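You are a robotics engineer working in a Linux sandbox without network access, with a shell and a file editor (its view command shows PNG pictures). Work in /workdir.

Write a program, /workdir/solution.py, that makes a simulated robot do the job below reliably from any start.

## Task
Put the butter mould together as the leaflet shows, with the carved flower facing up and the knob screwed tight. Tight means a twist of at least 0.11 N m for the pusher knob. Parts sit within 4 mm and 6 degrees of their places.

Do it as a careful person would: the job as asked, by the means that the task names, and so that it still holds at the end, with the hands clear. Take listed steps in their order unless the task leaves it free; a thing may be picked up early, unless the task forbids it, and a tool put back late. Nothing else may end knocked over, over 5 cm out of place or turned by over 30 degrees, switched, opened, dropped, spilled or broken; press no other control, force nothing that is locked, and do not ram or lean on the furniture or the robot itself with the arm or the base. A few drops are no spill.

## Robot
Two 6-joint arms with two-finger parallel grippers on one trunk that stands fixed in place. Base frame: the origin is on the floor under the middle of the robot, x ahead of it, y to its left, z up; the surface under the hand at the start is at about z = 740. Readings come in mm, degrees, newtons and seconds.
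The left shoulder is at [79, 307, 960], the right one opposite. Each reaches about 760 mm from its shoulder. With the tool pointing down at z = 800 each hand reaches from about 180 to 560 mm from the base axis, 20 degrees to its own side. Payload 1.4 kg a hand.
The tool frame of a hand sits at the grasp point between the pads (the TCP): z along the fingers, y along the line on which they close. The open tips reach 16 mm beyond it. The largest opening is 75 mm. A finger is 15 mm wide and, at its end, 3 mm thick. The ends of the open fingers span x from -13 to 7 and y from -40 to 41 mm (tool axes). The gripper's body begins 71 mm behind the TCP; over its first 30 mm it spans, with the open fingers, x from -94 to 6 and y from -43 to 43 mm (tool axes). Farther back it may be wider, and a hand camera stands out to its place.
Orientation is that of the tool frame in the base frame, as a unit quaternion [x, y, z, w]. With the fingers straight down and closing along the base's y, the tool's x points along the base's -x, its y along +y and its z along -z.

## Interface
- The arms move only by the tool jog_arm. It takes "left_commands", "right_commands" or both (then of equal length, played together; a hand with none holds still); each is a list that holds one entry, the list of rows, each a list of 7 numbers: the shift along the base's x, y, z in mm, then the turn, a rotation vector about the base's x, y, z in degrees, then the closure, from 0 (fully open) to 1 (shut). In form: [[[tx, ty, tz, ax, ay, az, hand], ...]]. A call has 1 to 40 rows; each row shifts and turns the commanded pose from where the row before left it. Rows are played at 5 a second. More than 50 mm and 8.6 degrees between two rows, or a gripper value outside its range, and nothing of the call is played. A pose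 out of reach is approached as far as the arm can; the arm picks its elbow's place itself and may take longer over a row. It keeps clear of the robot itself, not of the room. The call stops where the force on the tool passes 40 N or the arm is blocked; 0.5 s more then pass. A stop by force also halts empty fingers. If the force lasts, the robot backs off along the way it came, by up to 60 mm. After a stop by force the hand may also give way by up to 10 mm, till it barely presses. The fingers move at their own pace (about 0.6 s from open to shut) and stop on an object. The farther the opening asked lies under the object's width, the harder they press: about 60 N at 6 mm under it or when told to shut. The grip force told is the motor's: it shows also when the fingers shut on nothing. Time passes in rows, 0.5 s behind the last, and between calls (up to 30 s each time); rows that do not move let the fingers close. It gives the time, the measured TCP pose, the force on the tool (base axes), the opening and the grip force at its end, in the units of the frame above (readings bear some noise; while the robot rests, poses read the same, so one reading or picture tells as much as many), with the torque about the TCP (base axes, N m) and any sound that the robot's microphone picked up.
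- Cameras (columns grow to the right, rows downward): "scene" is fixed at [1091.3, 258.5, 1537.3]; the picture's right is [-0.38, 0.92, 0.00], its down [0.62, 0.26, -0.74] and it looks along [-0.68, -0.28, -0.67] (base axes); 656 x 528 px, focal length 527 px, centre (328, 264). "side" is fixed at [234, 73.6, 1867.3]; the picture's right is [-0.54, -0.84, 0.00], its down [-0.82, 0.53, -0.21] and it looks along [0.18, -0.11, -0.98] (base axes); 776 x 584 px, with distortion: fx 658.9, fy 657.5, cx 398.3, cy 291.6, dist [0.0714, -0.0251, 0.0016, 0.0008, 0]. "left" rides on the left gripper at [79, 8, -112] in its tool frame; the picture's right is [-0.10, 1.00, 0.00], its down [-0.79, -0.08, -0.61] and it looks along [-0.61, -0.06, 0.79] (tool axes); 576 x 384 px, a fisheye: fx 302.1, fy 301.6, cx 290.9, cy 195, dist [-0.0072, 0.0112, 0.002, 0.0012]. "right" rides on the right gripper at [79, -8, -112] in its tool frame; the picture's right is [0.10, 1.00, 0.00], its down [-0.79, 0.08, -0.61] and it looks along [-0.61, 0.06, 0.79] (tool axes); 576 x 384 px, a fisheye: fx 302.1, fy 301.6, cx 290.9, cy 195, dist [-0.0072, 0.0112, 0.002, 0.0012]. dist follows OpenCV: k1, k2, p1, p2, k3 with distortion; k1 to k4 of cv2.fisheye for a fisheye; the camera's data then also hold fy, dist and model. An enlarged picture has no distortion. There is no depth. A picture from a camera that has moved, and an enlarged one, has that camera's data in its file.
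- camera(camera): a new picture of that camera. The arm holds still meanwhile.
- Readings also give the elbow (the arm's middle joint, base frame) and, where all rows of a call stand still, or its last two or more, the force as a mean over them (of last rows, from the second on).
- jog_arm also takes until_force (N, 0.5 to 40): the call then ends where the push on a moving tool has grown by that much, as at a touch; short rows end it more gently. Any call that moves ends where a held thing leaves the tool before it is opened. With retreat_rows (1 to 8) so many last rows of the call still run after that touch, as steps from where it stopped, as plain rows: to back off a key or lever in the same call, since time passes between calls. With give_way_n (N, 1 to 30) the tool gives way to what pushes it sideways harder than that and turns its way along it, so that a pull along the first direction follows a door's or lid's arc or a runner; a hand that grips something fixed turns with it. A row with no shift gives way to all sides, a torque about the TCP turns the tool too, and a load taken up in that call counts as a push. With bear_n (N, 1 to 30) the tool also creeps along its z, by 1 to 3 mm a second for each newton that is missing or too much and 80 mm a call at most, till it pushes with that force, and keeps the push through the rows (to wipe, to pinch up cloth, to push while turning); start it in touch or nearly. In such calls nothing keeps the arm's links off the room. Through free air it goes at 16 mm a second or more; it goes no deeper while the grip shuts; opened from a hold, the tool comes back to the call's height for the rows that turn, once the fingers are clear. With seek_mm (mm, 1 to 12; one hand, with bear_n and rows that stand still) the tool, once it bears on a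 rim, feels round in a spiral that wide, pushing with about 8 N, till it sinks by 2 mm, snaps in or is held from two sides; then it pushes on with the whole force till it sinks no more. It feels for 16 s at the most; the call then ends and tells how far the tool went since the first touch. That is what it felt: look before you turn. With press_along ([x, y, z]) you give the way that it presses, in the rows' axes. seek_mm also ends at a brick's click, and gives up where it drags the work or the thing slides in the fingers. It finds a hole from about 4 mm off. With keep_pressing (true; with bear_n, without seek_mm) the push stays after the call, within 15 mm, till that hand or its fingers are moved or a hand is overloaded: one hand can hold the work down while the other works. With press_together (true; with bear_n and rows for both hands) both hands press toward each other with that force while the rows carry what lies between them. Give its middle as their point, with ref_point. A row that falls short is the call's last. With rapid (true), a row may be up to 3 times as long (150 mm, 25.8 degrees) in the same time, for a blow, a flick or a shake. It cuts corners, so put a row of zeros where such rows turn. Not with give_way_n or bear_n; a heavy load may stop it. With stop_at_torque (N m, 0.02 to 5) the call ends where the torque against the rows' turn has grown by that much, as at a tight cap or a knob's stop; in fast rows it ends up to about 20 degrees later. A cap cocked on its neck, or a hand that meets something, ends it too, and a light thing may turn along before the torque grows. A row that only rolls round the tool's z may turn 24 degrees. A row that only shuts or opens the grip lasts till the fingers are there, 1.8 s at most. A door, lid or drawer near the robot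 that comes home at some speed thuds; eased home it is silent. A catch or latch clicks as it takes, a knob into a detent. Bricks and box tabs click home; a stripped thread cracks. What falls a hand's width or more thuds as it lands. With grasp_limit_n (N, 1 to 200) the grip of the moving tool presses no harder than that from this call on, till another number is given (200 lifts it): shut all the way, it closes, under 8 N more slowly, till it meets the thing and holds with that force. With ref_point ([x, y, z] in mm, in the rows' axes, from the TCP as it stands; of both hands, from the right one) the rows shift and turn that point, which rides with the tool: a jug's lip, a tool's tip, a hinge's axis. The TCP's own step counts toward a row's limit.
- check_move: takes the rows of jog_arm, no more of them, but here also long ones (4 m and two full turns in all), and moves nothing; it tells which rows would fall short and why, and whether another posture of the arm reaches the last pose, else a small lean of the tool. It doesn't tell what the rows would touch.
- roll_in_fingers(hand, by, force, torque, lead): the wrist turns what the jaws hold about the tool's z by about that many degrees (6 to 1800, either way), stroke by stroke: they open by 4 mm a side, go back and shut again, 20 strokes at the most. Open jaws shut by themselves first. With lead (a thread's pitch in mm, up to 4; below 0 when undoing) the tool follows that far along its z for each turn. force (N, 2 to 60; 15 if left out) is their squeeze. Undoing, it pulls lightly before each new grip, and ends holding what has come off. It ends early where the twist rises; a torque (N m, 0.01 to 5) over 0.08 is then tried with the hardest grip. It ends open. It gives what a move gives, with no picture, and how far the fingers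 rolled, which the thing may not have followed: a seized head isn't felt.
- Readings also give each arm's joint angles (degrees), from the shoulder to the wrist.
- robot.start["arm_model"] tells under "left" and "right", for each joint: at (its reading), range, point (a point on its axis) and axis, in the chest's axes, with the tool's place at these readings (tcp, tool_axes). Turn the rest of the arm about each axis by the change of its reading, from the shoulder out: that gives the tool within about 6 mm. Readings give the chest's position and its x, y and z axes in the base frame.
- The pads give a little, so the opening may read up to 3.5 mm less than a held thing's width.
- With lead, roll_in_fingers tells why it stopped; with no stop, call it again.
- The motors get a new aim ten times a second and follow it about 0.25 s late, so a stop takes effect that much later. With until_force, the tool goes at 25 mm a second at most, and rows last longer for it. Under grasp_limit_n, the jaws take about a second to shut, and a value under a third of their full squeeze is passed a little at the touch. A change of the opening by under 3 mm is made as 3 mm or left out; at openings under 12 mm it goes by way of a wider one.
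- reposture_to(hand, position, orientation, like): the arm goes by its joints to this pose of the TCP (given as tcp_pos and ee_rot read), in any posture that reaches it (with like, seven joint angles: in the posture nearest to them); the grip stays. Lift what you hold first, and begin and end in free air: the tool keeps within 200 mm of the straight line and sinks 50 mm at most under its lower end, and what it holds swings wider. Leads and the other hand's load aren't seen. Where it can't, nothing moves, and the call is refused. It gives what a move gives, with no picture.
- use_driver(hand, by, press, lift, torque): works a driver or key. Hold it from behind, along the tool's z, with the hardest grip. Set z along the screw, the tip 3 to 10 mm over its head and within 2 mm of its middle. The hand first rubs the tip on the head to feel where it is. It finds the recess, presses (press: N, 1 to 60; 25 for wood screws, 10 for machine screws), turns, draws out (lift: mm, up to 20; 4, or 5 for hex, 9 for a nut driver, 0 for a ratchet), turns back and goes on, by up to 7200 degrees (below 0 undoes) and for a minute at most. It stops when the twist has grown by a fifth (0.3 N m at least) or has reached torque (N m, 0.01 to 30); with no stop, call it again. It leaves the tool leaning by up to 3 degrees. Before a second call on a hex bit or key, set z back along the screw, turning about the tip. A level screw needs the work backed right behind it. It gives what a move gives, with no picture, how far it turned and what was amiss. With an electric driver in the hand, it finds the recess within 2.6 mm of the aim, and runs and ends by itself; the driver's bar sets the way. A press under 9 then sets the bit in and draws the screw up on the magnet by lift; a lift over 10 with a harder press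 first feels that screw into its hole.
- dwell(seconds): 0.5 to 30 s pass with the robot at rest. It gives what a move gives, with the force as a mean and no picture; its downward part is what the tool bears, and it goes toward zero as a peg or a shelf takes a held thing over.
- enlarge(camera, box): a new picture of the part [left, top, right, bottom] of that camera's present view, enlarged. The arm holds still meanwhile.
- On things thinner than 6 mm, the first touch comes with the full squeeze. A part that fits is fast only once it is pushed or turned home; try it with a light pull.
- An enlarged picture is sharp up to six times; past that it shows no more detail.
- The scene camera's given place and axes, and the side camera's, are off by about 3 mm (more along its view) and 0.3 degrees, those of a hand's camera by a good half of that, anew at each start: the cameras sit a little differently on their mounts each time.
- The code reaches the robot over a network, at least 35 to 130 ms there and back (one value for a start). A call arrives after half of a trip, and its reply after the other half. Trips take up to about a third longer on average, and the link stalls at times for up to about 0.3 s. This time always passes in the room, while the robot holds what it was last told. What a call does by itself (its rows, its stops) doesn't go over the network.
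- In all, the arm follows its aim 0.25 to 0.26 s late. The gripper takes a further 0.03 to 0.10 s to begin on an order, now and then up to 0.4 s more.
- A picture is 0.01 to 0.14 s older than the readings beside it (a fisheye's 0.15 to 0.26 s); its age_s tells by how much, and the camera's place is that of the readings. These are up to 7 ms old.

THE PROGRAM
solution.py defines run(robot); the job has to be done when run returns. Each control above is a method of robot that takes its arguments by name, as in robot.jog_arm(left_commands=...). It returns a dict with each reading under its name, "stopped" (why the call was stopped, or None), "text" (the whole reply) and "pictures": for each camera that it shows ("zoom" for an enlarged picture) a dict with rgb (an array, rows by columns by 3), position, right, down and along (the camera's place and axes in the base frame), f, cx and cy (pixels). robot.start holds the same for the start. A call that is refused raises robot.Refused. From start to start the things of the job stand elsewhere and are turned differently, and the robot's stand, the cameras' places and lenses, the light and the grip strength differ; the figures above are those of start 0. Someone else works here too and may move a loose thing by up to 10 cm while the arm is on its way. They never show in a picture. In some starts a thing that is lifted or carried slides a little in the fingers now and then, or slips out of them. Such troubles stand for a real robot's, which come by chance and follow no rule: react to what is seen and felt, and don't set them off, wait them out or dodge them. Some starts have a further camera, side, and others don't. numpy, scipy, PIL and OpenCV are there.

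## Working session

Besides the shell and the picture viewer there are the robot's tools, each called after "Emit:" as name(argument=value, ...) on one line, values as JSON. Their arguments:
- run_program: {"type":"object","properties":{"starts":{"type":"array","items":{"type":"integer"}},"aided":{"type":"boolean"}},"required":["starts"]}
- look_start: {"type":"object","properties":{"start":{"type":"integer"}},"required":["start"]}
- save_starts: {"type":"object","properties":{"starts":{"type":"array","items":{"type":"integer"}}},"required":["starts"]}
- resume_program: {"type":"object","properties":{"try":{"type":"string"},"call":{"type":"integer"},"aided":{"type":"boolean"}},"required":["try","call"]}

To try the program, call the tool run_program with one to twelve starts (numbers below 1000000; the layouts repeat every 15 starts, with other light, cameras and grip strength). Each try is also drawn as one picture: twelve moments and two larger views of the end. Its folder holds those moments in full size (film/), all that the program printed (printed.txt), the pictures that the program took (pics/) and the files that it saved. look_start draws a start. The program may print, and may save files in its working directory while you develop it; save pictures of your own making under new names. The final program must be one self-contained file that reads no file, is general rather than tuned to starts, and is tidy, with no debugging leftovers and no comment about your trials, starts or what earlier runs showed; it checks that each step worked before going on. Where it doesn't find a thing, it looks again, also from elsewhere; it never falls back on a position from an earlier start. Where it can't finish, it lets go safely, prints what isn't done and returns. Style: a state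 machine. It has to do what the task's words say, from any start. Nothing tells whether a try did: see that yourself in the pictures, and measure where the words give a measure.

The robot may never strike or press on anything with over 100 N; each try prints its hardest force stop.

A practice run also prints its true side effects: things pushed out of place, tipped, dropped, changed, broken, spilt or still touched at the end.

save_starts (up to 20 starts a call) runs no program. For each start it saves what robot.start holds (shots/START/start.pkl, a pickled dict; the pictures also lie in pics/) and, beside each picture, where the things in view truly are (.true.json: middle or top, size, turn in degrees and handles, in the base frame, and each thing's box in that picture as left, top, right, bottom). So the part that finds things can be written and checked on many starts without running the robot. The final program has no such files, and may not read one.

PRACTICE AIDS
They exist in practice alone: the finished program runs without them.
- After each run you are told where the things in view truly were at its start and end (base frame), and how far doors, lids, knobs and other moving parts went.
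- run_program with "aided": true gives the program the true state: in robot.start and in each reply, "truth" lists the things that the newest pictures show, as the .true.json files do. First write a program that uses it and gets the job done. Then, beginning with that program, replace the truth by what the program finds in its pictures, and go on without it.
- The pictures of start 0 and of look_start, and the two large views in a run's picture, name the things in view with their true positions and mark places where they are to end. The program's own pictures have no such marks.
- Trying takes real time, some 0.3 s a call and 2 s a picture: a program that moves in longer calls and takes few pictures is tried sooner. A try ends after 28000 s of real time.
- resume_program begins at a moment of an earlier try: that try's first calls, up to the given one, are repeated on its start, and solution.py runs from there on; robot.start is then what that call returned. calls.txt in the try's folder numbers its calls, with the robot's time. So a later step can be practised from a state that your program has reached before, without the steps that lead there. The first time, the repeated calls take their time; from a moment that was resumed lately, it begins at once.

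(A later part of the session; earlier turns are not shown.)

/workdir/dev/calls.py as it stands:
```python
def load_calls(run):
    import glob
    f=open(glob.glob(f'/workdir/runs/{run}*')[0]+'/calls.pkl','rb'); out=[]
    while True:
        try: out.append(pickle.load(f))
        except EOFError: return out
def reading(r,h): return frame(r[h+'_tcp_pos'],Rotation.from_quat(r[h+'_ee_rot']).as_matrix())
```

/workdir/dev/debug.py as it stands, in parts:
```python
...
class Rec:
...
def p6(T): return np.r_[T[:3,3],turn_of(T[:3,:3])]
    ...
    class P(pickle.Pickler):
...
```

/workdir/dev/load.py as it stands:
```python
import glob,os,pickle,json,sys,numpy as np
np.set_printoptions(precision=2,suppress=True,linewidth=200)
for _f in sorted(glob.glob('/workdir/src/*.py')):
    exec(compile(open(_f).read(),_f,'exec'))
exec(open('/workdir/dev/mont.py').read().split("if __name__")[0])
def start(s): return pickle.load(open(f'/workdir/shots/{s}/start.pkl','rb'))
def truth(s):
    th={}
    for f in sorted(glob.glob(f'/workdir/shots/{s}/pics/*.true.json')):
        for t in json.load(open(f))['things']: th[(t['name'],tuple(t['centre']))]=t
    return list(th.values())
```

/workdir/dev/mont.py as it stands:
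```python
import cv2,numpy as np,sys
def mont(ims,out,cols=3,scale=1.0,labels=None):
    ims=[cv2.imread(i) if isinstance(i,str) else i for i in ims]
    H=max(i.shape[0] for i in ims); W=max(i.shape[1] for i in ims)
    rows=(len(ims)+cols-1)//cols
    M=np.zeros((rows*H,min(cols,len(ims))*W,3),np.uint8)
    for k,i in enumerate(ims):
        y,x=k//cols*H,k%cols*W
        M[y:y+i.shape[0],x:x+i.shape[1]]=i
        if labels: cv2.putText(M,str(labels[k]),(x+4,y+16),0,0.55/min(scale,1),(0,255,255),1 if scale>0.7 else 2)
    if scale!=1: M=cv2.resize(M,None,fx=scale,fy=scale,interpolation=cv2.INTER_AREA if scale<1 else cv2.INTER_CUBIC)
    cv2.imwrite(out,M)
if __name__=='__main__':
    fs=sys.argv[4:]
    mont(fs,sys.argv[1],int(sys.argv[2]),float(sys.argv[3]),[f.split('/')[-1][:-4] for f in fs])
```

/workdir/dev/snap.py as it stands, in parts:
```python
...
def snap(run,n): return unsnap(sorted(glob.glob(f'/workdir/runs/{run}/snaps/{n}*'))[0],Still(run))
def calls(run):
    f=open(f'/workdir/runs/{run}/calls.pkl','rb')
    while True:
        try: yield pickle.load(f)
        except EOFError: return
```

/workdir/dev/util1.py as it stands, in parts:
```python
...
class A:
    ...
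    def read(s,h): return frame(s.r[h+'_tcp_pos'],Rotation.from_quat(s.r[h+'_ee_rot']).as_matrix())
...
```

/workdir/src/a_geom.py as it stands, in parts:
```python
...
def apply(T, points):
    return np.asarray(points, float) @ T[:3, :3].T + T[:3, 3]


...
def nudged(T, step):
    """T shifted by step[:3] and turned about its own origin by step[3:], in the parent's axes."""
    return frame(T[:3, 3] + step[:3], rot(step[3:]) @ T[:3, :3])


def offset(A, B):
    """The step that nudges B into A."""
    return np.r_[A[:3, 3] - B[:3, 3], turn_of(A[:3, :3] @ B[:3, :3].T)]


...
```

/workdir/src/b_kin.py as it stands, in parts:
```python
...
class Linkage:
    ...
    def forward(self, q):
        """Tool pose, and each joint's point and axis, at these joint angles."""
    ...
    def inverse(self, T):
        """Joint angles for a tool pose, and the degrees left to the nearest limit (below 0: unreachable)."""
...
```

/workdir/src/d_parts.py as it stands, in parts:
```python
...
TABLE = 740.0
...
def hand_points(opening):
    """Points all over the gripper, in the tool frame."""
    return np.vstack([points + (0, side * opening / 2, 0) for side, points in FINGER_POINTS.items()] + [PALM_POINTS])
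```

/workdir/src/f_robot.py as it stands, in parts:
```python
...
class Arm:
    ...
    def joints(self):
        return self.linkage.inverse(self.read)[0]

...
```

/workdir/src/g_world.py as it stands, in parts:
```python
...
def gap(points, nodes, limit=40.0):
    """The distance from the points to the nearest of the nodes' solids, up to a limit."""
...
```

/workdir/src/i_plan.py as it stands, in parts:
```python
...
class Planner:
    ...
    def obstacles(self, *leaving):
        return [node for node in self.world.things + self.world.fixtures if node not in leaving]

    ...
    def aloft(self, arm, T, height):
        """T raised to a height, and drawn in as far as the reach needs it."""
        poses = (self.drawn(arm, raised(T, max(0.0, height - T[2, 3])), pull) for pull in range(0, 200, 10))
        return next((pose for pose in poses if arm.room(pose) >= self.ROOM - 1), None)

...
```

Emit:
run_program(starts=[29,2,4,5,6,7,9,12], aided=true)

```text
start 29: the program ran to its end; ended at 1070 s after 459 calls; force stops 0; side effects: mould knob is still touched; picture: runs/018_start29/film.png
truly, at the start (base frame, mm): butter mould base middle [415.0, -98.0, 790.0], turned -150.0 degrees; carved flower plate middle [469.0, 109.0, 758.0], turned 88.0 degrees; grooved side board middle [581.0, 264.0, 779.0], turned -158.0 degrees; end board middle [530.0, -275.0, 779.0], turned -90.0 degrees; tie bar middle [623.0, -219.0, 755.0], turned 30.0 degrees; grooved side board middle [644.0, 210.0, 779.0], turned -175.0 degrees; end board middle [530.0, -345.0, 779.0], turned -90.0 degrees; tie bar middle [718.0, -330.0, 756.0], turned 171.0 degrees; butter pusher middle [447.0, -459.0, 782.0], turned 26.0 degrees; pusher knob middle [636.0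, -463.0, 767.0], turned -99.0 degrees; mould parts board middle [600.0, 217.0, 744.0], turned -86.0 degrees; yellow t-shirt middle [671.0, 518.0, 772.0], its own corners (two of the hem, then the upper outer ends) [[675.0, 439.0, 741.0], [667.0, 511.0, 741.0], [769.0, 567.0, 741.0], [594.0, 463.0, 741.0]], the middle of its top edge [693.0, 602.0, 745.0], 21% lying open
truly, at the end (base frame, mm): butter mould base middle [416.0, -98.0, 790.0], turned -149.0 degrees; carved flower plate middle [416.0, -98.0, 769.0], turned 30.0 degrees; grooved side board middle [398.0, -67.0, 790.0], turned -150.0 degrees; end board middle [470.0, -67.0, 790.0], turned -149.0 degrees; tie bar middle [347.0, -138.0, 827.0], turned -150.0 degrees; grooved side board middle [435.0, -129.0, 790.0], turned 31.0 degrees; end board middle [363.0, -130.0, 790.0], turned -149.0 degrees; tie bar middle [485.0, -57.0, 827.0], turned 30.0 degrees; butter pusher middle [417.0, -98.0, 814.0], turned 29.0 degrees; pusher knob middle [417.0, -98.0, 860.0], turned -101.0 degrees; mould fittings board middle [620.0, -375.0, 750.0], turned -90.0 degrees; mould parts board middle [600.0, 217.0, 744.0], turned -86.0 degrees
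truly, parts that move: nut mill crank turns from 0 (shut) to 360 (open) degrees: -72000 at the start, -72000 to -72000 on the way, -72000 at the end; citrus press lever turns from 80 (shut) to 0 (open) degrees: 80 at the start, 80 to 80 on the way, 80 at the end
dev stop

start 2: the simulator could not run this start; take another

start 4: the program ran to its end; ended at 847 s after 325 calls; force stops 0; side effects: none; picture: runs/018_start4/film.png
truly, at the start (base frame, mm): butter mould base middle [371.0, -178.0, 790.0], turned -178.0 degrees; carved flower plate middle [434.0, 5.0, 758.0], turned 92.0 degrees; grooved side board middle [474.0, 189.0, 779.0], turned -180.0 degrees; end board middle [423.0, -390.0, 779.0], turned -88.0 degrees; tie bar middle [550.0, -170.0, 747.0], turned 91.0 degrees; grooved side board middle [555.0, 102.0, 779.0], turned 6.0 degrees; end board middle [426.0, -460.0, 779.0], turned -88.0 degrees; tie bar middle [613.0, -426.0, 756.0], turned -16.0 degrees; butter pusher middle [388.0, -537.0, 785.0], turned -177.0 degrees; pusher knob middle [543.0, -628.0, 767.0], turned 20.0 degrees; yellow t-shirt middle [571.0, 418.0, 772.0], its own corners (two of the hem, then the upper outer ends) [[575.0, 339.0, 741.0], [567.0, 411.0, 741.0], [669.0, 467.0, 741.0], [494.0, 363.0, 741.0]], the middle of its top edge [593.0, 502.0, 745.0], 21% lying open; mould parts board middle [514.0, 106.0, 744.0], turned -87.0 degrees
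truly, at the end (base frame, mm): butter mould base middle [372.0, -179.0, 790.0], turned 178.0 degrees; carved flower plate middle [372.0, -179.0, 769.0], turned -2.0 degrees; grooved side board middle [373.0, -142.0, 790.0], turned 178.0 degrees; end board middle [310.0, -177.0, 790.0], turned -2.0 degrees; tie bar middle [451.0, -181.0, 827.0], turned 178.0 degrees; grooved side board middle [371.0, -216.0, 790.0], turned -2.0 degrees; end board middle [434.0, -180.0, 790.0], turned -2.0 degrees; tie bar middle [292.0, -176.0, 827.0], turned -2.0 degrees; butter pusher middle [374.0, -179.0, 814.0], turned -4.0 degrees; pusher knob middle [374.0, -179.0, 858.0], turned 169.0 degrees
truly, parts that move: citrus press lever turns from 80 (shut) to 0 (open) degrees: 80 at the start, 80 to 80 on the way, 80 at the end; nut mill crank turns from 0 (shut) to 360 (open) degrees: -72000 at the start, -72000 to -72000 on the way, -72000 at the end
Done.

start 5: the simulator could not run this start; take another

start 6: the program ran to its end; ended at 975 s after 405 calls; force stops 0; side effects: mould knob is still touched; picture: runs/018_start6/film.png
truly, at the start (base frame, mm): butter mould base middle [489.0, -97.0, 790.0], turned -130.0 degrees; carved flower plate middle [471.0, 111.0, 758.0], turned 70.0 degrees; grooved side board middle [587.0, 288.0, 779.0], turned 174.0 degrees; end board middle [483.0, -293.0, 779.0], turned -87.0 degrees; tie bar middle [656.0, -294.0, 756.0], turned -72.0 degrees; grooved side board middle [583.0, 213.0, 779.0], turned -5.0 degrees; end board middle [486.0, -363.0, 779.0], turned -87.0 degrees; tie bar middle [648.0, -467.0, 756.0], turned 86.0 degrees; butter pusher middle [465.0, -457.0, 785.0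], turned 162.0 degrees; pusher knob middle [652.0, -529.0, 767.0], turned 43.0 degrees; mould parts board middle [617.0, 201.0, 744.0], turned -93.0 degrees; yellow t-shirt middle [671.0, 518.0, 772.0], its own corners (two of the hem, then the upper outer ends) [[675.0, 439.0, 741.0], [667.0, 511.0, 741.0], [769.0, 567.0, 741.0], [594.0, 463.0, 741.0]], the middle of its top edge [693.0, 602.0, 745.0], 21% lying open; mould fittings board middle [577.0, -389.0, 750.0], turned -87.0 degrees
truly, at the end (base frame, mm): butter mould base middle [489.0, -97.0, 790.0], turned -133.0 degrees; carved flower plate middle [490.0, -98.0, 769.0], turned 47.0 degrees; grooved side board middle [463.0, -72.0, 790.0], turned -133.0 degrees; end board middle [448.0, -143.0, 790.0], turned -133.0 degrees; tie bar middle [435.0, -156.0, 827.0], turned -133.0 degrees; grooved side board middle [516.0, -122.0, 790.0], turned 47.0 degrees; end board middle [532.0, -52.0, 790.0], turned -132.0 degrees; tie bar middle [543.0, -39.0, 827.0], turned 47.0 degrees; butter pusher middle [490.0, -97.0, 814.0], turned -135.0 degrees; pusher knob middle [490.0, -96.0, 859.0], turned 138.0 degrees; mould fittings board middle [578.0, -389.0, 750.0], turned -87.0 degrees; mould parts board middle [617.0, 201.0, 744.0], turned -93.0 degrees; butter mould leaflet middle [889.0, -96.0, 873.0], turned -88.0 degrees
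truly, parts that move: citrus press lever turns from 80 (shut) to 0 (open) degrees: 80 at the start, 80 to 80 on the way, 80 at the end; nut mill crank turns from 0 (shut) to 360 (open) degrees: -72000 at the start, -72000 to -72000 on the way, -72000 at the end
dev stop

start 7: the program ran to its end; ended at 857 s after 323 calls; force stops 0; side effects: none; picture: runs/018_start7/film.png
truly, at the start (base frame, mm): butter mould base middle [395.0, -190.0, 790.0], turned 118.0 degrees; carved flower plate middle [356.0, 9.0, 756.0], turned -139.0 degrees; grooved side board middle [485.0, 200.0, 779.0], turned 177.0 degrees; end board middle [426.0, -380.0, 779.0], turned -92.0 degrees; tie bar middle [634.0, -249.0, 747.0], turned 148.0 degrees; grooved side board middle [555.0, 152.0, 779.0], turned 1.0 degrees; end board middle [423.0, -450.0, 779.0], turned -92.0 degrees; tie bar middle [607.0, -425.0, 756.0], turned 0.0 degrees; butter pusher middle [407.0, -556.0, 785.0], turned 85.0 degrees; pusher knob middle [582.0, -562.0, 767.0], turned 120.0 degrees; mould fittings board middle [512.0, -484.0, 750.0], turned -92.0 degrees; yellow t-shirt middle [571.0, 418.0, 772.0], its own corners (two of the hem, then the upper outer ends) [[575.0, 339.0, 741.0], [567.0, 411.0, 741.0], [669.0, 467.0, 741.0], [494.0, 363.0, 741.0]], the middle of its top edge [593.0, 502.0, 745.0], 21% lying open; mould parts board middle [520.0, 115.0, 744.0], turned -90.0 degrees
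truly, at the end (base frame, mm): butter mould base middle [395.0, -190.0, 790.0], turned 115.0 degrees; carved flower plate middle [395.0, -190.0, 769.0], turned 115.0 degrees; grooved side board middle [428.0, -175.0, 790.0], turned 115.0 degrees; end board middle [369.0, -134.0, 790.0], turned -65.0 degrees; tie bar middle [429.0, -262.0, 827.0], turned 115.0 degrees; grooved side board middle [362.0, -206.0, 790.0], turned -65.0 degrees; end board middle [423.0, -246.0, 790.0], turned -65.0 degrees; tie bar middle [361.0, -117.0, 827.0], turned 115.0 degrees; butter pusher middle [395.0, -193.0, 814.0], turned 115.0 degrees; pusher knob middle [395.0, -193.0, 858.0], turned -126.0 degrees
truly, parts that move: citrus press lever turns from 80 (shut) to 0 (open) degrees: 80 at the start, 80 to 80 on the way, 80 at the end; nut mill crank turns from 0 (shut) to 360 (open) degrees: -72000 at the start, -72000 to -72000 on the way, -72000 at the end
Done.

start 9: the simulator could not run this start; take another

start 12: the simulator could not run this start; take another
```

```bash
cd /workdir; python3 dev/brief.py 018 | grep -vE '^  \[[0-9]+\] [^:]*: carry@[0-9]+ (align@[0-9]+ insert@[0-9]+|put_down@[0-9]+) $'; grep -H 'EXP M' runs/018*/log.txt | cut -c10-150
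```

```text
## 018_start12 survey@0
## 018_start2 survey@0
## 018_start29 survey@0 found(many)miss[] 
  [48] side  l yaw-0 tilt-20 z47 seat: carry@58 carry@58 put_down@60 
  [147] end b r yaw180 tilt-20 z53 seat: carry@157 align@160 insert@170 align@192 insert@205 
  [314] tie b r yaw151 tilt-34 sh-39 z27 spot: rake@320 search@323 found(tie b)miss[] 
  [394] knob r yaw180 tilt-35 z28 seat: carry@403 align@406 thread@409 reach_knob@417 screw*7
## 018_start4 survey@0 found(many)miss[] 
  [62] side  r yaw180 tilt-42 sh-12 z47 seat: MISHAP:approach recover@62 
  [63] side  r yaw180 tilt-42 sh-24 z47 seat: MISHAP:approach recover@63 
  [230] knob r yaw150 tilt-28 z28 seat: carry@239 align@242 thread@249 reach_knob@257 screw*9 tighten@312 finish@323
## 018_start5 survey@0
## 018_start6 survey@0 found(many)miss[] 
  [226] tie b l yaw180 tilt-35 z20 seat: MISHAP:grasp recover@239 
  [306] knob r yaw-165 tilt-10 z28 seat: carry@315 align@318 thread@325 reach_knob@333 screw*10 tighten@398
## 018_start7 survey@0 found(many)miss[] 
  [187] pushe r yaw90 tilt-0 z48 seat: MISHAP:descend recover@194 search@195 found(pushe)miss[] 
  [220] knob r yaw165 tilt-35 z28 seat: carry@231 align@234 thread@239 reach_knob@247 screw*9 tighten@306 finish@321
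## 018_start9 survey@0
start4/log.txt:EXP M [-0.01, -0.03, 0.37] roll 16.0 [('pusher k', 172.0), ('butter p', -1.0), ('butter m', -179.0)]
start4/log.txt:EXP M [-0.01, 0.0, 0.43] roll 17.0 [('pusher k', 170.0), ('butter p', -2.0), ('butter m', -180.0)]
start4/log.txt:EXP M [0.02, -0.01, 0.47] roll 18.5 [('pusher k', 169.0), ('butter p', -4.0), ('butter m', 178.0)]
start6/log.txt:EXP M [0.08, -0.08, 0.32] roll -59.7 [('pusher k', 140.0), ('butter p', -133.0), ('butter m', -130.0)]
start6/log.txt:EXP M [0.04, -0.06, 0.4] roll -58.0 [('pusher k', 139.0), ('butter p', -134.0), ('butter m', -132.0)]
start6/log.txt:EXP M [0.08, 0.01, 0.53] roll -57.0 [('pusher k', 138.0), ('butter p', -135.0), ('butter m', -133.0)]
start7/log.txt:EXP M [0.1, -0.02, 0.25] roll 37.8 [('pusher k', -126.0), ('butter p', 115.0), ('butter m', 118.0)]
start7/log.txt:EXP M [0.01, 0.0, 0.43] roll 38.6 [('pusher k', -126.0), ('butter p', 114.0), ('butter m', 117.0)]
start7/log.txt:EXP M [0.04, 0.01, 0.44] roll 40.1 [('pusher k', -128.0), ('butter p', 113.0), ('butter m', 115.0)]
```

```bash
cd /workdir; for s in 2 5 9 12; do ls runs/018_start$s; cat runs/018_start$s/printed.txt; cat runs/018_start$s/log.txt | cut -c1-150; ls -la --time-style=full-iso runs/018_start$s | head -8; done 2>&1 | head -70; grep -h '== choose fitted=0' runs/018*/log.txt; free -m; nproc; dmesg 2>/dev/null | tail -5
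```

```text
calls.pkl
log.txt
pics
printed.txt
snaps
solution.py
== survey fitted=0 n=0 real=0 
   #1 jog_arm r 14 rows [-175.8 -169.2  -25.5   -0.2    0.2  -72.6]  t 3.5 p [130.3, -518.2, 1000.2] F [0.3, 1.8, -1.4] w 75.0 0.0  
   #2 jog_arm l 14 rows [-175.4  136.8   36.7   -0.4   -0.3   71.9]  t 7.0 p [131.7, 519.4, 998.5] F [1.5, 0.9, -0.9] w 75.0 0.1  
total 10832
drwxr-xr-x  5 agent agent     4096 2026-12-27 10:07:47.066693501 +0000 .
drwxr-xr-x 44 agent agent     4096 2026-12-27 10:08:32.950695437 +0000 ..
drwxr-xr-x  2 agent agent     4096 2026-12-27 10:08:11.069045852 +0000 .link
-rw-r--r--  1 agent agent 10950281 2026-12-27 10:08:11.086694514 +0000 calls.pkl
-rw-r--r--  1 agent agent      295 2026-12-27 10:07:54.530693816 +0000 log.txt
drwxr-xr-x  2 agent agent     4096 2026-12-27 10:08:11.063684488 +0000 pics
-rw-r--r--  1 agent agent        0 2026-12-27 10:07:45.864589064 +0000 printed.txt
calls.pkl
log.txt
pics
printed.txt
snaps
solution.py
== survey fitted=0 n=0 real=0 
   #1 jog_arm r 17 rows [-238.1 -220.6   -2.3   -0.2    0.3  -90.6]  t 4.1 p [60.4, -528.8, 999.9] F [0.7, -1.6, 2.1] w 75.0 0.2  
   #2 jog_arm l 14 rows [-170.3  131.1   39.5   -0.1   -0.7   72. ]  t 7.5 p [131.2, 519.6, 1001.2] F [-0.1, -0.7, -1.6] w 75.0 0.0  
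total 10832
drwxr-xr-x  5 agent agent     4096 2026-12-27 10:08:33.878695476 +0000 .
drwxr-xr-x 44 agent agent     4096 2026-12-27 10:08:32.950695437 +0000 ..
drwxr-xr-x  2 agent agent     4096 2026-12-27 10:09:06.770696863 +0000 .link
-rw-r--r--  1 agent agent 10950490 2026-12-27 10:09:29.974697842 +0000 calls.pkl
-rw-r--r--  1 agent agent      296 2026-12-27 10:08:40.494695755 +0000 log.txt
drwxr-xr-x  2 agent agent     4096 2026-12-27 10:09:04.346696761 +0000 pics
-rw-r--r--  1 agent agent        0 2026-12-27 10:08:31.138695360 +0000 printed.txt
calls.pkl
log.txt
pics
printed.txt
snaps
solution.py
== survey fitted=0 n=0 real=0 
   #1 jog_arm r 14 rows [-154.9 -124.7   37.     0.6   -0.2  -72.3]  t 3.5 p [132.8, -519.7, 999.6] F [1.6, -2.6, 0.6] w 75.0 0.1  
   #2 jog_arm l 14 rows [-182.7  166.4   38.2   -0.2   -0.6   72.1]  t 7.1 p [131.5, 519.5, 1000.6] F [-0.7, -0.5, -2.2] w 75.0 0.0  
total 10832
drwxr-xr-x  5 agent agent     4096 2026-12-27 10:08:31.214695363 +0000 .
drwxr-xr-x 44 agent agent     4096 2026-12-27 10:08:32.950695437 +0000 ..
drwxr-xr-x  2 agent agent     4096 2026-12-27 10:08:58.402696510 +0000 .link
-rw-r--r--  1 agent agent 10950272 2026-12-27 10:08:58.478696513 +0000 calls.pkl
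-rw-r--r--  1 agent agent      297 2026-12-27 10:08:38.262695661 +0000 log.txt
drwxr-xr-x  2 agent agent     4096 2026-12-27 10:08:58.388799588 +0000 pics
-rw-r--r--  1 agent agent        0 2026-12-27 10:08:29.006695270 +0000 printed.txt
calls.pkl
log.txt
pics
printed.txt
snaps
solution.py
== survey fitted=0 n=0 real=0 
   #1 jog_arm r 16 rows [-203.3 -138.6   36.3    0.5   -0.   -89.8]  t 3.9 p [61.8, -530.1, 1001.0] F [1.1, 3.9, -3.3] w 75.0 0.0  
   #2 jog_arm l 14 rows [-184.5  170.9   37.7   -0.4   -0.4   71.8]  t 7.4 p [129.6, 518.6, 999.1] F [-0.2, 0.2, -1.9] w 75.0 0.1  
total 10832
drwxr-xr-x  5 agent agent     4096 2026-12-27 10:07:41.982693287 +0000 .
drwxr-xr-x 44 agent agent     4096 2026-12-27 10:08:32.950695437 +0000 ..
drwxr-xr-x  2 agent agent     4096 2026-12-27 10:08:06.806694334 +0000 .link
-rw-r--r--  1 agent agent 10950418 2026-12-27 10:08:06.830694335 +0000 calls.pkl
-rw-r--r--  1 agent agent      295 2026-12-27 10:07:50.514693647 +0000 log.txt
drwxr-xr-x  2 agent agent     4096 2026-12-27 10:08:06.801550630 +0000 pics
-rw-r--r--  1 agent agent        0 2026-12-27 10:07:40.720527715 +0000 printed.txt
== choose fitted=0 n=8 real=716 
== choose fitted=0 n=25 real=809 
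== choose fitted=0 n=8 real=729 
== choose fitted=0 n=8 real=725 
== choose fitted=0 n=8 real=714 
               total        used        free      shared  buff/cache   available
Mem:            3984         350        3516          13         346        3633
Swap:              0           0           0
2
```

```bash
cd /workdir; awk '/== align fitted=3 n=160/,/== release/' runs/018_start29/log.txt | grep -vE '@[0-9]+ .*base b' | cut -c1-150 | sed -n '12,75p'; awk '/== approach fitted=6 n=226/,/== lift/' runs/018_start6/log.txt | cut -c1-190
```

```text
   #168 jog_arm r 6 rows [-0.8  0.9  0.1 -0.1  0.2  0.6]  t 395.1 p [361.7, -123.8, 877.5] F [0.2, 0.4, 1.8] w 11.1 59.6  
     @170 ri+sc       end bo 0.81/2 d [-0.1  0.   0.1 -0.1 -0.  -0. ] err[-2.5 -2.3  0.4] y-1 t0/0 1.0s
  misfit [63.8  0.8  0.1] [ 0.8 -0.2 63.8 -0.1 -0.1  0.2] true [ 0.1 -0.4 63.5]
== insert fitted=3 n=170 real=1415 
   #171 jog_arm r 26 rows [-0.5  1.  -9.8  0.4  0.1 -0.2]  t 404.8 p [360.8, -123.0, 867.4] F [1.1, 0.2, 1.1] w 11.1 60.2  
     @172 ri          end bo 0.86/1 d [ 0.1 -0.  -0.  -0.   0.1  0.1] err[-2.6 -2.6  0.1] y-1 t0/0 0.4s
  misfit [53.6  1.   0.2] [-0.4 -0.9 53.5 -0.1  0.2  0. ] true [-1.2 -0.8 53.5]
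   #173 jog_arm r 9 rows [  1.3  -0.3 -31.3  -0.3  -0.3  -0.1]  t 409.1 p [361.0, -123.3, 835.0] F [-1.0, -0.9, 0.4] w 11.1 60.1  
     @174 ri          end bo 0.88/0 d [ 0.4 -0.  -0.5  0.   1.   0.3] err[-3.6 -2.3  0.2] y-1 t1/0 0.6s
     @175 ri+sc       end bo 0.88/0 d [ 0.4 -0.  -0.5  0.   1.   0.3] err[-3.3 -2.5  0.2] y-1 t1/0 0.5s
     @176 ri+sc+si    end bo 0.88/0 d [ 0.4 -0.  -0.5  0.   1.   0.3] err[-2.9 -2.7  0.1] y-1 t1/0 0.6s
  misfit [21.9  1.2  0.8] [ 0.2 -1.1 21.6 -0.2  0.8 -0.3] true [ 0.1 -0.4 21.5]
   #177 jog_arm r 7 rows [  0.4   1.8 -23.   -0.5  -0.7  -0. ]  t 417.0 p [361.0, -121.3, 814.0] F [0.7, 0.8, 8.6] w 11.1 59.8  
     @178 ri          end bo 0.91/0 d [ 2.  -0.  -3.1 -0.4 -0.8 -0.6] err[-5.5  0.8  2.8] y-0 t1/1 0.4s
     @179 ri+sc       end bo 0.86/0 d [-1.7  0.   0.6  0.1 -2.4 -0.2] err[-3.1 -2.8  0.8] y-1 t2/1 0.3s
     @180 ri+sc+si    end bo 0.91/0 d [ 2.  -0.  -3.1 -0.4 -0.8 -0.6] err[-5.2  0.6  3. ] y-0 t1/1 0.4s
  misfit [3.7 3.4 0.6] [-3.4 -0.   3.4  0.2 -0.6  0.4] true [-0.2  1.   0.5]
   #181 jog_arm r 4 rows [ 1.4 -2.6 -6.9  0.6  0.6 -0.3]  t 424.4 p [362.2, -124.0, 812.3] F [-0.6, 2.2, 20.1] w 11.1 60.2  
     @183 ri+sc       end bo 0.91/1 d [ 0.9 -0.  -1.1 -0.  -0.   0. ] err[-5.2  0.   2.9] y-0 t0/0 0.4s
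     @184 ri+sc+si    end bo 0.91/1 d [ 0.9 -0.  -1.1 -0.  -0.   0. ] err[-5.2  1.1  2.9] y-0 t0/0 0.3s
  misfit [3.3 3.4 0.3] [-3.4 -0.3  3.2  0.1 -0.3  0.3] true [0.6 0.4 0.5]
   #185 jog_arm r 5 rows [ 1.2 -2.3 -5.4  0.3  0.3 -0.1]  t 431.1 p [361.0, -126.4, 809.3] F [-5.5, 5.1, 27.6] w 11.1 59.9  
     @187 ri+sc       end bo 0.91/1 d [ 0.3  0.  -0.6  0.  -0.2 -0. ] err[-5.5  0.5  2.7] y-0 t0/0 0.3s
     @188 ri+sc+si    end bo 0.91/1 d [ 0.3  0.  -0.6  0.  -0.2 -0. ] err[-5.3  0.6  2.8] y-0 t1/0 0.4s
  misfit [3.4 3.4 0.3] [-3.3 -0.6  3.2 -0.  -0.3  0.3] true [0.6 0.4 0.5]
   #189 jog_arm r 6 rows [-1.  -2.2 -6.9 -0.1  0.3  0.1]  t 437.3 p [359.6, -127.8, 805.9] F [-6.0, 2.4, 36.7] w 11.1 60.0  
     @191 ri+sc       end bo 0.88/0 d [-0.3  0.  -0.3  0.1 -0.5  0.1] err[-6.6  0.4  2.8] y-0 t0/0 0.4s
     @192 ri+sc+si    end bo 0.88/0 d [-0.3  0.  -0.3  0.1 -0.5  0.1] err[-6.4  0.5  2.9] y-0 t0/0 0.4s
  misfit [3.5 3.6 0.3] [-3.5 -0.6  3.4  0.  -0.3  0.2] true [1.2 1.3 0.5]
== align fitted=3 n=192 real=1544 
  misfit [3.5 3.6 0.3] [-3.5 -0.6  3.4  0.  -0.3  0.2] true [1.2 1.3 0.5]
   #193 jog_arm r 14 rows [-0.5 -0.9 75.   0.2  0.6  0.2]  t 445.5 p [363.0, -126.9, 869.4] F [0.4, 0.0, 1.1] w 11.1 60.0  
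     @195 ri+sc       end bo 0.74/1 d [-3.4  0.1  4.8  0.2  0.9  0.2] err[-3.  -2.6  1.2] y-1 t2/1 1.1s
     @196 ri+sc+si    end bo 0.74/1 d [-3.8  0.2  5.2  0.2 -0.   0.2] err[-3.2 -2.6  0.9] y-1 t1/1 0.9s
  misfit [56.7  1.7  0.8] [ 1.2 -1.1 56.4 -0.3  0.7 -0. ] true [ 2.4 -0.6 55.5]
   #197 jog_arm r 6 rows [ 0.2  2.   7.8 -0.6 -0.8 -0.3]  t 453.2 p [363.1, -126.9, 877.2] F [0.3, 0.1, 1.5] w 11.1 59.8  
     @198 ri          end bo 0.87/1 d [ 0.2 -0.   0.1  0.   0.2  0. ] err[-3.3 -3.1  0.2] y0 t0/0 0.4s
  misfit [63.7  3.9  0.3] [ 3.7 -1.  63.6 -0.2 -0.1 -0.4] true [ 3.7 -0.2 63.5]
   #199 jog_arm r 6 rows [-1.6  4.3  0.4  0.5  0.   0.4]  t 457.0 p [361.5, -123.6, 877.4] F [0.9, 0.5, 0.6] w 11.1 60.0  
     @200 ri          end bo 0.89/1 d [ 0.1 -0.  -0.   0.   0.1  0.1] err[-3.3 -2.5  0.3] y-1 t0/0 0.3s
  misfit [63.8  1.2  0.3] [-0.5 -1.  63.8 -0.3 -0.1 -0.2] true [ 0.1 -0.4 63.5]
   #201 jog_arm r 6 rows [ 0.9 -0.6  0.3  0.2 -0.1  0.5]  t 460.3 p [363.5, -123.3, 877.9] F [-0.8, 0.1, 0.9] w 11.1 59.9  
     @203 ri+sc       end bo 0.83/2 d [-0.1  0.   0.  -0.1 -0.1 -0. ] err[-3.3 -2.8 -0.1] y-0 t0/1 0.8s
  misfit [64.4  1.8  0.5] [-0.4  1.6 64.3  0.5 -0.1  0.2] true [ 0.3  1.8 64.5]
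   #204 jog_arm r 6 rows [-0.5 -0.9 -0.4 -0.1  0.4 -0.6]  t 464.7 p [362.4, -124.9, 877.4] F [0.3, 0.7, 1.0] w 11.1 59.7  
     @205 ri          end bo 0.86/1 d [ 0.1 -0.   0.   0.   0.1  0. ] err[-2.6 -3.3  0.6] y-0 t0/0 0.3s
  misfit [64.   0.7  0.3] [ 0.2 -0.6 64.  -0.2 -0.1  0.2] true [ 0.1 -0.4 63.5]
== insert fitted=3 n=205 real=1641 
   #206 jog_arm r 26 rows [ 0.9  1.2 -9.3  0.3 -0.3 -0.1]  t 471.9 p [362.9, -123.8, 866.9] F [-3.4, -2.8, -0.4] w 11.1 59.6  
     @207 ri          end bo 0.82/1 d [-0.1 -0.  -0.   0.  -0.1  0.1] err[-3.1 -2.5  0.1] y-1 t0/0 0.4s
  misfit [53.5  0.6  0.3] [ 0.5 -0.2 53.4 -0.3 -0.  -0.3] true [ 0.6  0.4 53.5]
   #208 jog_arm r 9 rows [ -1.5  -0.3 -32.3  -0.    0.    0.6]  t 475.8 p [362.2, -123.3, 835.7] F [0.0, 0.1, 1.2] w 11.1 59.9  
     @209 ri          end bo 0.87/0 d [ 0.4 -0.1 -0.4  0.1  1.   0.2] err[-3.8 -2.1  0.2] y-1 t1/0 0.6s
     @210 ri+sc       end bo 0.87/0 d [ 0.4 -0.1 -0.4  0.1  1.   0.2] err[-3.5 -3.   0.3] y-1 t1/0 0.5s
     @211 ri+sc+si    end bo 0.87/0 d [ 0.4 -0.1 -0.4  0.1  1.   0.2] err[-3.5 -3.   0.2] y-1 t1/0 0.4s
  misfit [23.1  0.6  1. ] [-0.3 -0.4 22.6 -0.2  1.  -0.3] true [ 0.6  0.4 22.5]
   #212 jog_arm r 7 rows [  0.4   0.1 -24.3  -0.9  -0.9  -0.1]  t 483.8 p [361.3, -122.4, 813.7] F [1.4, 0.7, 9.5] w 11.1 60.4  
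     @213 ri          end bo 0.91/0 d [-0.8  0.  -0.2  0.2 -1.7 -0.2] err[-3.9 -2.3  1. ] y-1 t2/1 0.4s
     @214 ri+sc       end bo 0.91/0 d [-0.8  0.  -0.2  0.2 -1.7 -0.2] err[-3.6 -2.6  1.2] y-1 t2/1 0.3s
     @215 ri+sc+si    end bo 0.91/0 d [-0.8  0.  -0.2  0.2 -1.7 -0.2] err[-3.6 -2.6  1.2] y-1 t2/1 0.4s
  misfit [2.4 0.8 1.7] [ 0.7 -0.2  1.6 -0.  -1.7  0.2] true [0.6 0.4 0.5]
   #216 jog_arm r 4 rows [-0.4 -0.3 -4.6  1.7  0.9  0.5]  t 490.5 p [362.3, -125.3, 812.3] F [-3.1, 1.1, 19.0] w 11.1 60.5  
     @218 ri+sc       end bo 0.91/1 d [-0.6  0.   0.3  0.  -0.2 -0.1] err[-2.9 -3.7  0.3] y-1 t1/1 0.4s
     @219 ri+sc+si    end bo 0.92/1 d [-0.6  0.   0.3  0.  -0.2 -0.1] err[-2.9 -3.6  0.3] y-1 t1/1 0.3s
== approach fitted=6 n=226 real=1768 ('tie bar', 'left', 'yaw180 tilt-35 sh0 z20 skew0', 'seat', array([ 80.,   0., -90.]))
   #227 jog_arm r 23 rows [-190.  -522.3  199.2   13.9   23.3  -75.4]  t 476.2 p [130.2, -521.1, 1002.4] F [1.1, -3.2, -0.8] w 24.8 0.0  
   #228 jog_arm l 21 rows [ 186.4 -545.4 -115.4   11.5  -24.7  -73.5]  t 481.2 p [317.8, -13.7, 885.1] F [1.3, -1.0, 0.7] w 36.6 0.0  
     @229 le          tie ba 0.76/1 d [-2.1  1.3  0.   0.   0.   0.5] err[-6.8  0.7  0. ] y1 t0/0 0.2s
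== descend fitted=6 n=229 real=1794 
   #230 jog_arm l 7 rows [ -2.6   2.5 -98.1  -0.1   0.1   0.7]  t 483.7 p [319.1, -15.1, 821.9] F [-1.2, 1.8, 0.9] w 36.6 0.1  
     @231 le          tie ba 0.79/1 d [-0.1  0.1  0.   0.   0.   0. ] err[-6.8  0.8  0. ] y1 t0/0 0.3s
   #232 jog_arm l 8 rows [ -4.    4.3 -54.8  -0.   -0.    0.5]  t 485.3 p [319.1, -15.1, 821.8] F [-0.8, 1.6, 2.6] w 36.6 0.0  
     @233 le          tie ba 0.79/1 d [-0.  -0.1  0.   0.   0.   0. ] err[-6.8  0.7  0. ] y1 t0/0 0.2s
   #234 jog_arm l 8 rows [ -4.1   4.2 -54.7   0.   -0.    0.5]  t 486.7 p [319.1, -15.1, 821.8] F [-1.4, 1.3, 0.5] w 36.6 0.0  
     @235 le          tie ba 0.79/1 d [-0.  -0.1  0.   0.  -0.   0. ] err[-6.8  0.6  0. ] y1 t0/0 0.2s
   #236 jog_arm l 8 rows [ -4.1   4.1 -54.6   0.1  -0.    0.5]  t 488.1 p [319.1, -15.0, 821.7] F [-1.4, 1.4, 1.1] w 36.6 0.0  
     @237 le          tie ba 0.79/1 d [-0. -0.  0.  0. -0.  0.] err[-6.8  0.6  0. ] y1 t0/0 0.2s
   #238 jog_arm l 8 rows [ -4.1   4.1 -54.6   0.1  -0.    0.5]  t 489.6 p [319.1, -15.0, 821.7] F [-0.8, 1.0, 1.1] w 36.6 0.0  
== grasp fitted=6 n=238 real=1818 
   #239 jog_arm l 4 rows [0. 0. 0. 0. 0. 0.] {'grasp_limit_n': 200} t 491.5 p [318.5, -14.7, 821.4] F [0.5, -0.1, 0.9] w 0.0 40.5  
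MISHAP [('grasp', 1933)]
== recover fitted=6 n=239 real=1822 
   #240 jog_arm l 4 rows [0. 0. 0. 0. 0. 0.] {'grasp_limit_n': 200} t 493.2 p [318.2, -14.4, 820.5] F [1.2, -1.4, 0.6] w 25.0 0.0  
   #241 jog_arm l 6 rows [ 0.4 -0.6 42.1 -0.2 -0.1 -0. ]  t 495.2 p [319.2, -16.2, 862.0] F [1.2, -0.2, -1.8] w 25.0 0.1  
== choose fitted=6 n=241 real=1828 
== approach fitted=6 n=241 real=1829 ('tie bar', 'left', 'yaw180 tilt-35 sh8 z20 skew0', 'seat', array([ 80.,   0., -90.]))
   #242 jog_arm l 5 rows [ 4.   5.1 25.6  0.4  0.3  0. ]  t 497.8 p [323.8, -11.5, 888.8] F [0.1, 0.0, -2.3] w 36.0 0.0  
     @243 le          tie ba 0.78/1 d [0.1 0.1 0.  0.  0.  0. ] err[-6.7  0.7  0. ] y1 t0/0 0.2s
== descend fitted=6 n=243 real=1837 
   #244 jog_arm l 7 rows [  -0.1    1.1 -103.3    0.3    0.2    0.1]  t 500.5 p [324.5, -10.2, 787.9] F [-0.9, 0.7, 2.0] w 36.0 0.1  
     @245 le          tie ba 0.74/1 d [-0.1 -0.   0.   0.   0.   0.1] err[-6.9  0.6  0. ] y1 t0/0 0.3s
   #246 jog_arm l 5 rows [ -1.3  -0.7 -20.5  -0.2  -0.2  -0.2]  t 502.9 p [322.9, -10.5, 766.5] F [-1.8, 1.6, 1.6] w 36.0 0.0  
     @247 le          tie ba 0.76/1 d [-0.2 -0.2 -0.  -0.   0.  -0. ] err[-7.   0.4  0. ] y1 t0/0 0.2s
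== grasp fitted=6 n=247 real=1852 
   #248 jog_arm l 4 rows [0. 0. 0. 0. 0. 0.] {'grasp_limit_n': 200} t 505.2 p [322.9, -10.6, 766.4] F [-0.3, 2.3, 2.0] w 16.8 60.3  
== lift fitted=6 n=248 real=1857 
```

```bash
cd /workdir; python3 - <<'EOF'
exec(open('/workdir/dev/load.py').read()); exec(open('/workdir/dev/calls.py').read())
C=load_calls('018_start6')
print(C[232][2]['text'])
for n in (232,246):
    T=reading(C[n][2],'left'); p=apply(T,hand_points(36)); print(n,p[:,0].min(),p[p[:,0].argmin()], p[:,2].min())
import glob
# all moves that fell short, in all recent runs
for d in sorted(glob.glob('/workdir/runs/01[678]*')):
    try: C=load_calls(d.split('/')[-1]+'')
    except Exception as e: continue
    for n,(name,kw,r) in enumerate(C):
        if name=='jog_arm':
            ex=[l for l in r['text'].split('\n') if not l.startswith(('clock','left_','right_','chest','stopped')) and 'joints allow' not in l]
            if ex: print(d[-11:],n,ex)
EOF
awk '/== approach fitted=2 n=62/,/== descend/' runs/018_start4/log.txt | cut -c1-190
```

```text
clock: 485.3
left_tcp_pos: [319.1, -15.1, 821.8]
left_ee_rot: [-0.003, 0.948, -0.025, 0.316]
left_force: [-0.8, 1.6, 2.6]
left_moment: [0.03, 0.04, -0.05]
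left_width: 36.6
left_finger_force: 0.0
left_joint angles: [57.6, 24.8, 0.0, 115.8, 15.2, 118.8, 51.7]
left_elbow: [130.0, 190.1, 1200.0]
left hand out of reach, approached as far as the arm can: row 1 (row 1: the arm would meet the robot's body; short by 9.0 mm and 0.0 degrees)
right_tcp_pos: [130.2, -521.0, 1002.5]
right_ee_rot: [0.581, 0.814, -0.012, -0.002]
right_force: [0.4, -2.0, 1.2]
right_moment: [-0.02, 0.04, 0.02]
right_width: 24.8
right_finger_force: 0.1
right_joint angles: [-71.4, 0.5, 0.0, 98.9, 80.1, 91.3, -0.3]
right_elbow: [66.8, -321.0, 1223.8]
left joints allow a turn about the tool's z of: [180.0, -60.0]
chest position: [0.1, -0.1, 959.8]
chest axes: [[1.0, 0.0, 0.0], [0.0, 1.0, 0.0], [0.0, 0.0, 1.0]]
232 153.86794096041413 [153.87 -35.93 872.93] 803.78565043425
246 157.62025908600214 [157.62 -32.39 817.03] 748.501079525009
/018_start6 230 ["left hand out of reach, approached as far as the arm can: row 3 (row 3: the arm would meet the robot's body; short by 7.0 mm and 0.0 degrees)"]
/018_start6 232 ["left hand out of reach, approached as far as the arm can: row 1 (row 1: the arm would meet the robot's body; short by 9.0 mm and 0.0 degrees)"]
/018_start6 234 ["left hand out of reach, approached as far as the arm can: row 1 (row 1: the arm would meet the robot's body; short by 9.0 mm and 0.0 degrees)"]
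/018_start6 236 ["left hand out of reach, approached as far as the arm can: row 1 (row 1: the arm would meet the robot's body; short by 9.0 mm and 0.0 degrees)"]
/018_start6 238 ["left hand out of reach, approached as far as the arm can: row 1 (row 1: the arm would meet the robot's body; short by 9.0 mm and 0.0 degrees)"]
== approach fitted=2 n=62 real=984 ('side board', 'right', 'yaw180 tilt-42 sh-12 z47 skew0', 'seat', array([  0., -36.,   0.]))
MISHAP [('approach', 1892), ('park', 1750), ('travel', 1742), ('glide', 1739)]
== recover fitted=2 n=62 real=984 
   #63 jog_arm l 6 rows [-0.4  1.  40.   0.   0.  -0. ]  t 135.1 p [357.3, -161.5, 904.4] F [0.4, -0.2, -1.8] w 23.5 0.1  
== choose fitted=2 n=63 real=987 
== approach fitted=2 n=63 real=988 ('side board', 'right', 'yaw180 tilt-42 sh-24 z47 skew0', 'seat', array([  0., -36.,   0.]))
MISHAP [('approach', 1892), ('park', 1750), ('travel', 1742), ('glide', 1739)]
== recover fitted=2 n=63 real=988 
   #64 jog_arm l 6 rows [-0.4  1.1 38.1  0.2  0.1 -0. ]  t 137.9 p [357.9, -160.7, 945.5] F [-1.5, 4.1, -2.5] w 23.5 0.0  
== choose fitted=2 n=64 real=990 
== approach fitted=2 n=64 real=991 ('side board', 'left', 'yaw180 tilt-20 sh0 z47 skew0', 'spot', array([280., -40., -30.]))
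   #65 jog_arm l 12 rows [195.8 252.  -50.8   1.   19.6   4.6]  t 142.1 p [552.6, 90.6, 896.2] F [1.0, -1.2, 1.3] w 34.6 0.2  
     @66 le          side b 0.86/1 d [-2.3  1.  -0.1 -0.   0.   0.1] err[-10.2   5.2  -0.1] y1 t0/0 0.4s
== descend fitted=2 n=66 real=997 
```

```bash
cd /workdir; cat dev/snap.py; ls runs/018_start4/snaps | sed -n '20,34p' | tr '\n' ' '
```

```text
# helpers to open a snapshot offline: J=snap('012_start10','314')
exec(open('/workdir/dev/load.py').read())
os.chdir('/tmp'); _d=open('/workdir/dev/debug.py').read()
exec(_d[:_d.index('_lock=World.lock')]); exec(_d[_d.index('def registry'):_d.index('def traced')]); os.chdir('/workdir')
def gdesc(g): return 'yaw%.0f tilt%.0f sh%.0f z%.0f skew%.0f'%(yaw_of(g.pose),np.degrees(np.arcsin(g.pose[2,0])),apply(g.pose,(-1,0,6))[0],g.pose[2,3],g.skew)
class Still:
    def __init__(s,run): s.start=pickle.load(open(f'/workdir/runs/{run}/calls.pkl','rb'))[2]
def snap(run,n): return unsnap(sorted(glob.glob(f'/workdir/runs/{run}/snaps/{n}*'))[0],Still(run))
def calls(run):
    f=open(f'/workdir/runs/{run}/calls.pkl','rb')
    while True:
        try: yield pickle.load(f)
        except EOFError: return
059_release.pkl 061_inspect.pkl 062_approach.pkl 062_choose.pkl 062_recover.pkl 063_approach.pkl 063_choose.pkl 063_recover.pkl 064_approach.pkl 064_choose.pkl 066_descend.pkl 070_grasp.pkl 071_lift.pkl 073_carry.pkl 075_put_down.pkl 
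```

```bash
cd /workdir; sed -i 's/g.pose\[2,3\],g.skew)/g.pose[2,3],offset(g.taking,g.pose)[3:].sum())/' dev/snap.py; cat > /tmp/t.py <<'EOF'
exec(open('/workdir/dev/snap.py').read())
J=snap('018_start4','063_approach'); w=J.world; arm=w.arms[1]; P=J.planner
goal=J.berths[arm]; start=arm.tool.value; error=offset(arm.tool.value,arm.read)
print(p6(start),arm.joints(),p6(goal),arm.linkage.inverse(goal))
points=hand_points(arm.opening); other=w.arms[0]; things=P.obstacles(None)
def cl(T):
    placed=apply(T,points); return gap(placed,things,25),placed[:,2].min()-TABLE,gap(placed[::5],[other.tool,other.links],60)-25
print(cl(start),cl(goal))
for h in (905,950,1000,1050):
    up,down=P.aloft(arm,start,h),P.aloft(arm,goal,h)
    print(h,up is not None and p6(up),down is not None)
    if up is None or down is None: continue
    qa,qb=(arm.linkage.inverse(nudged(T,-error))[0] for T in (up,down))
    print([np.round(min(cl(nudged(arm.linkage.forward(q)[0],error)))) for q in np.linspace(qa,qb,25)])
EOF
python3 /tmp/t.py
```

```text
[ 360.9 -141.9  888.2   -1.8  138.2    0.8] [ 64.5  47.5  60.1  46.9 126.7  58.7] [ 131.1  518.7 1000.  -105.8  145.6    0. ] (array([-72. ,   0.5,  99.5,  80. ,  90. ,   0. ]), np.float64(8.044445316627886))
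(25, np.float64(131.625598558692), 35) (25, np.float64(244.0), 35)
905 [ 360.9 -141.9  905.    -1.8  138.2    0.8] False
950 [ 360.9 -141.9  950.    -1.8  138.2    0.8] False
1000 [ 349.6 -125.4 1000.    -1.8  138.2    0.8] False
1050 [ 327.1  -92.3 1050.    -1.8  138.2    0.8] False
```

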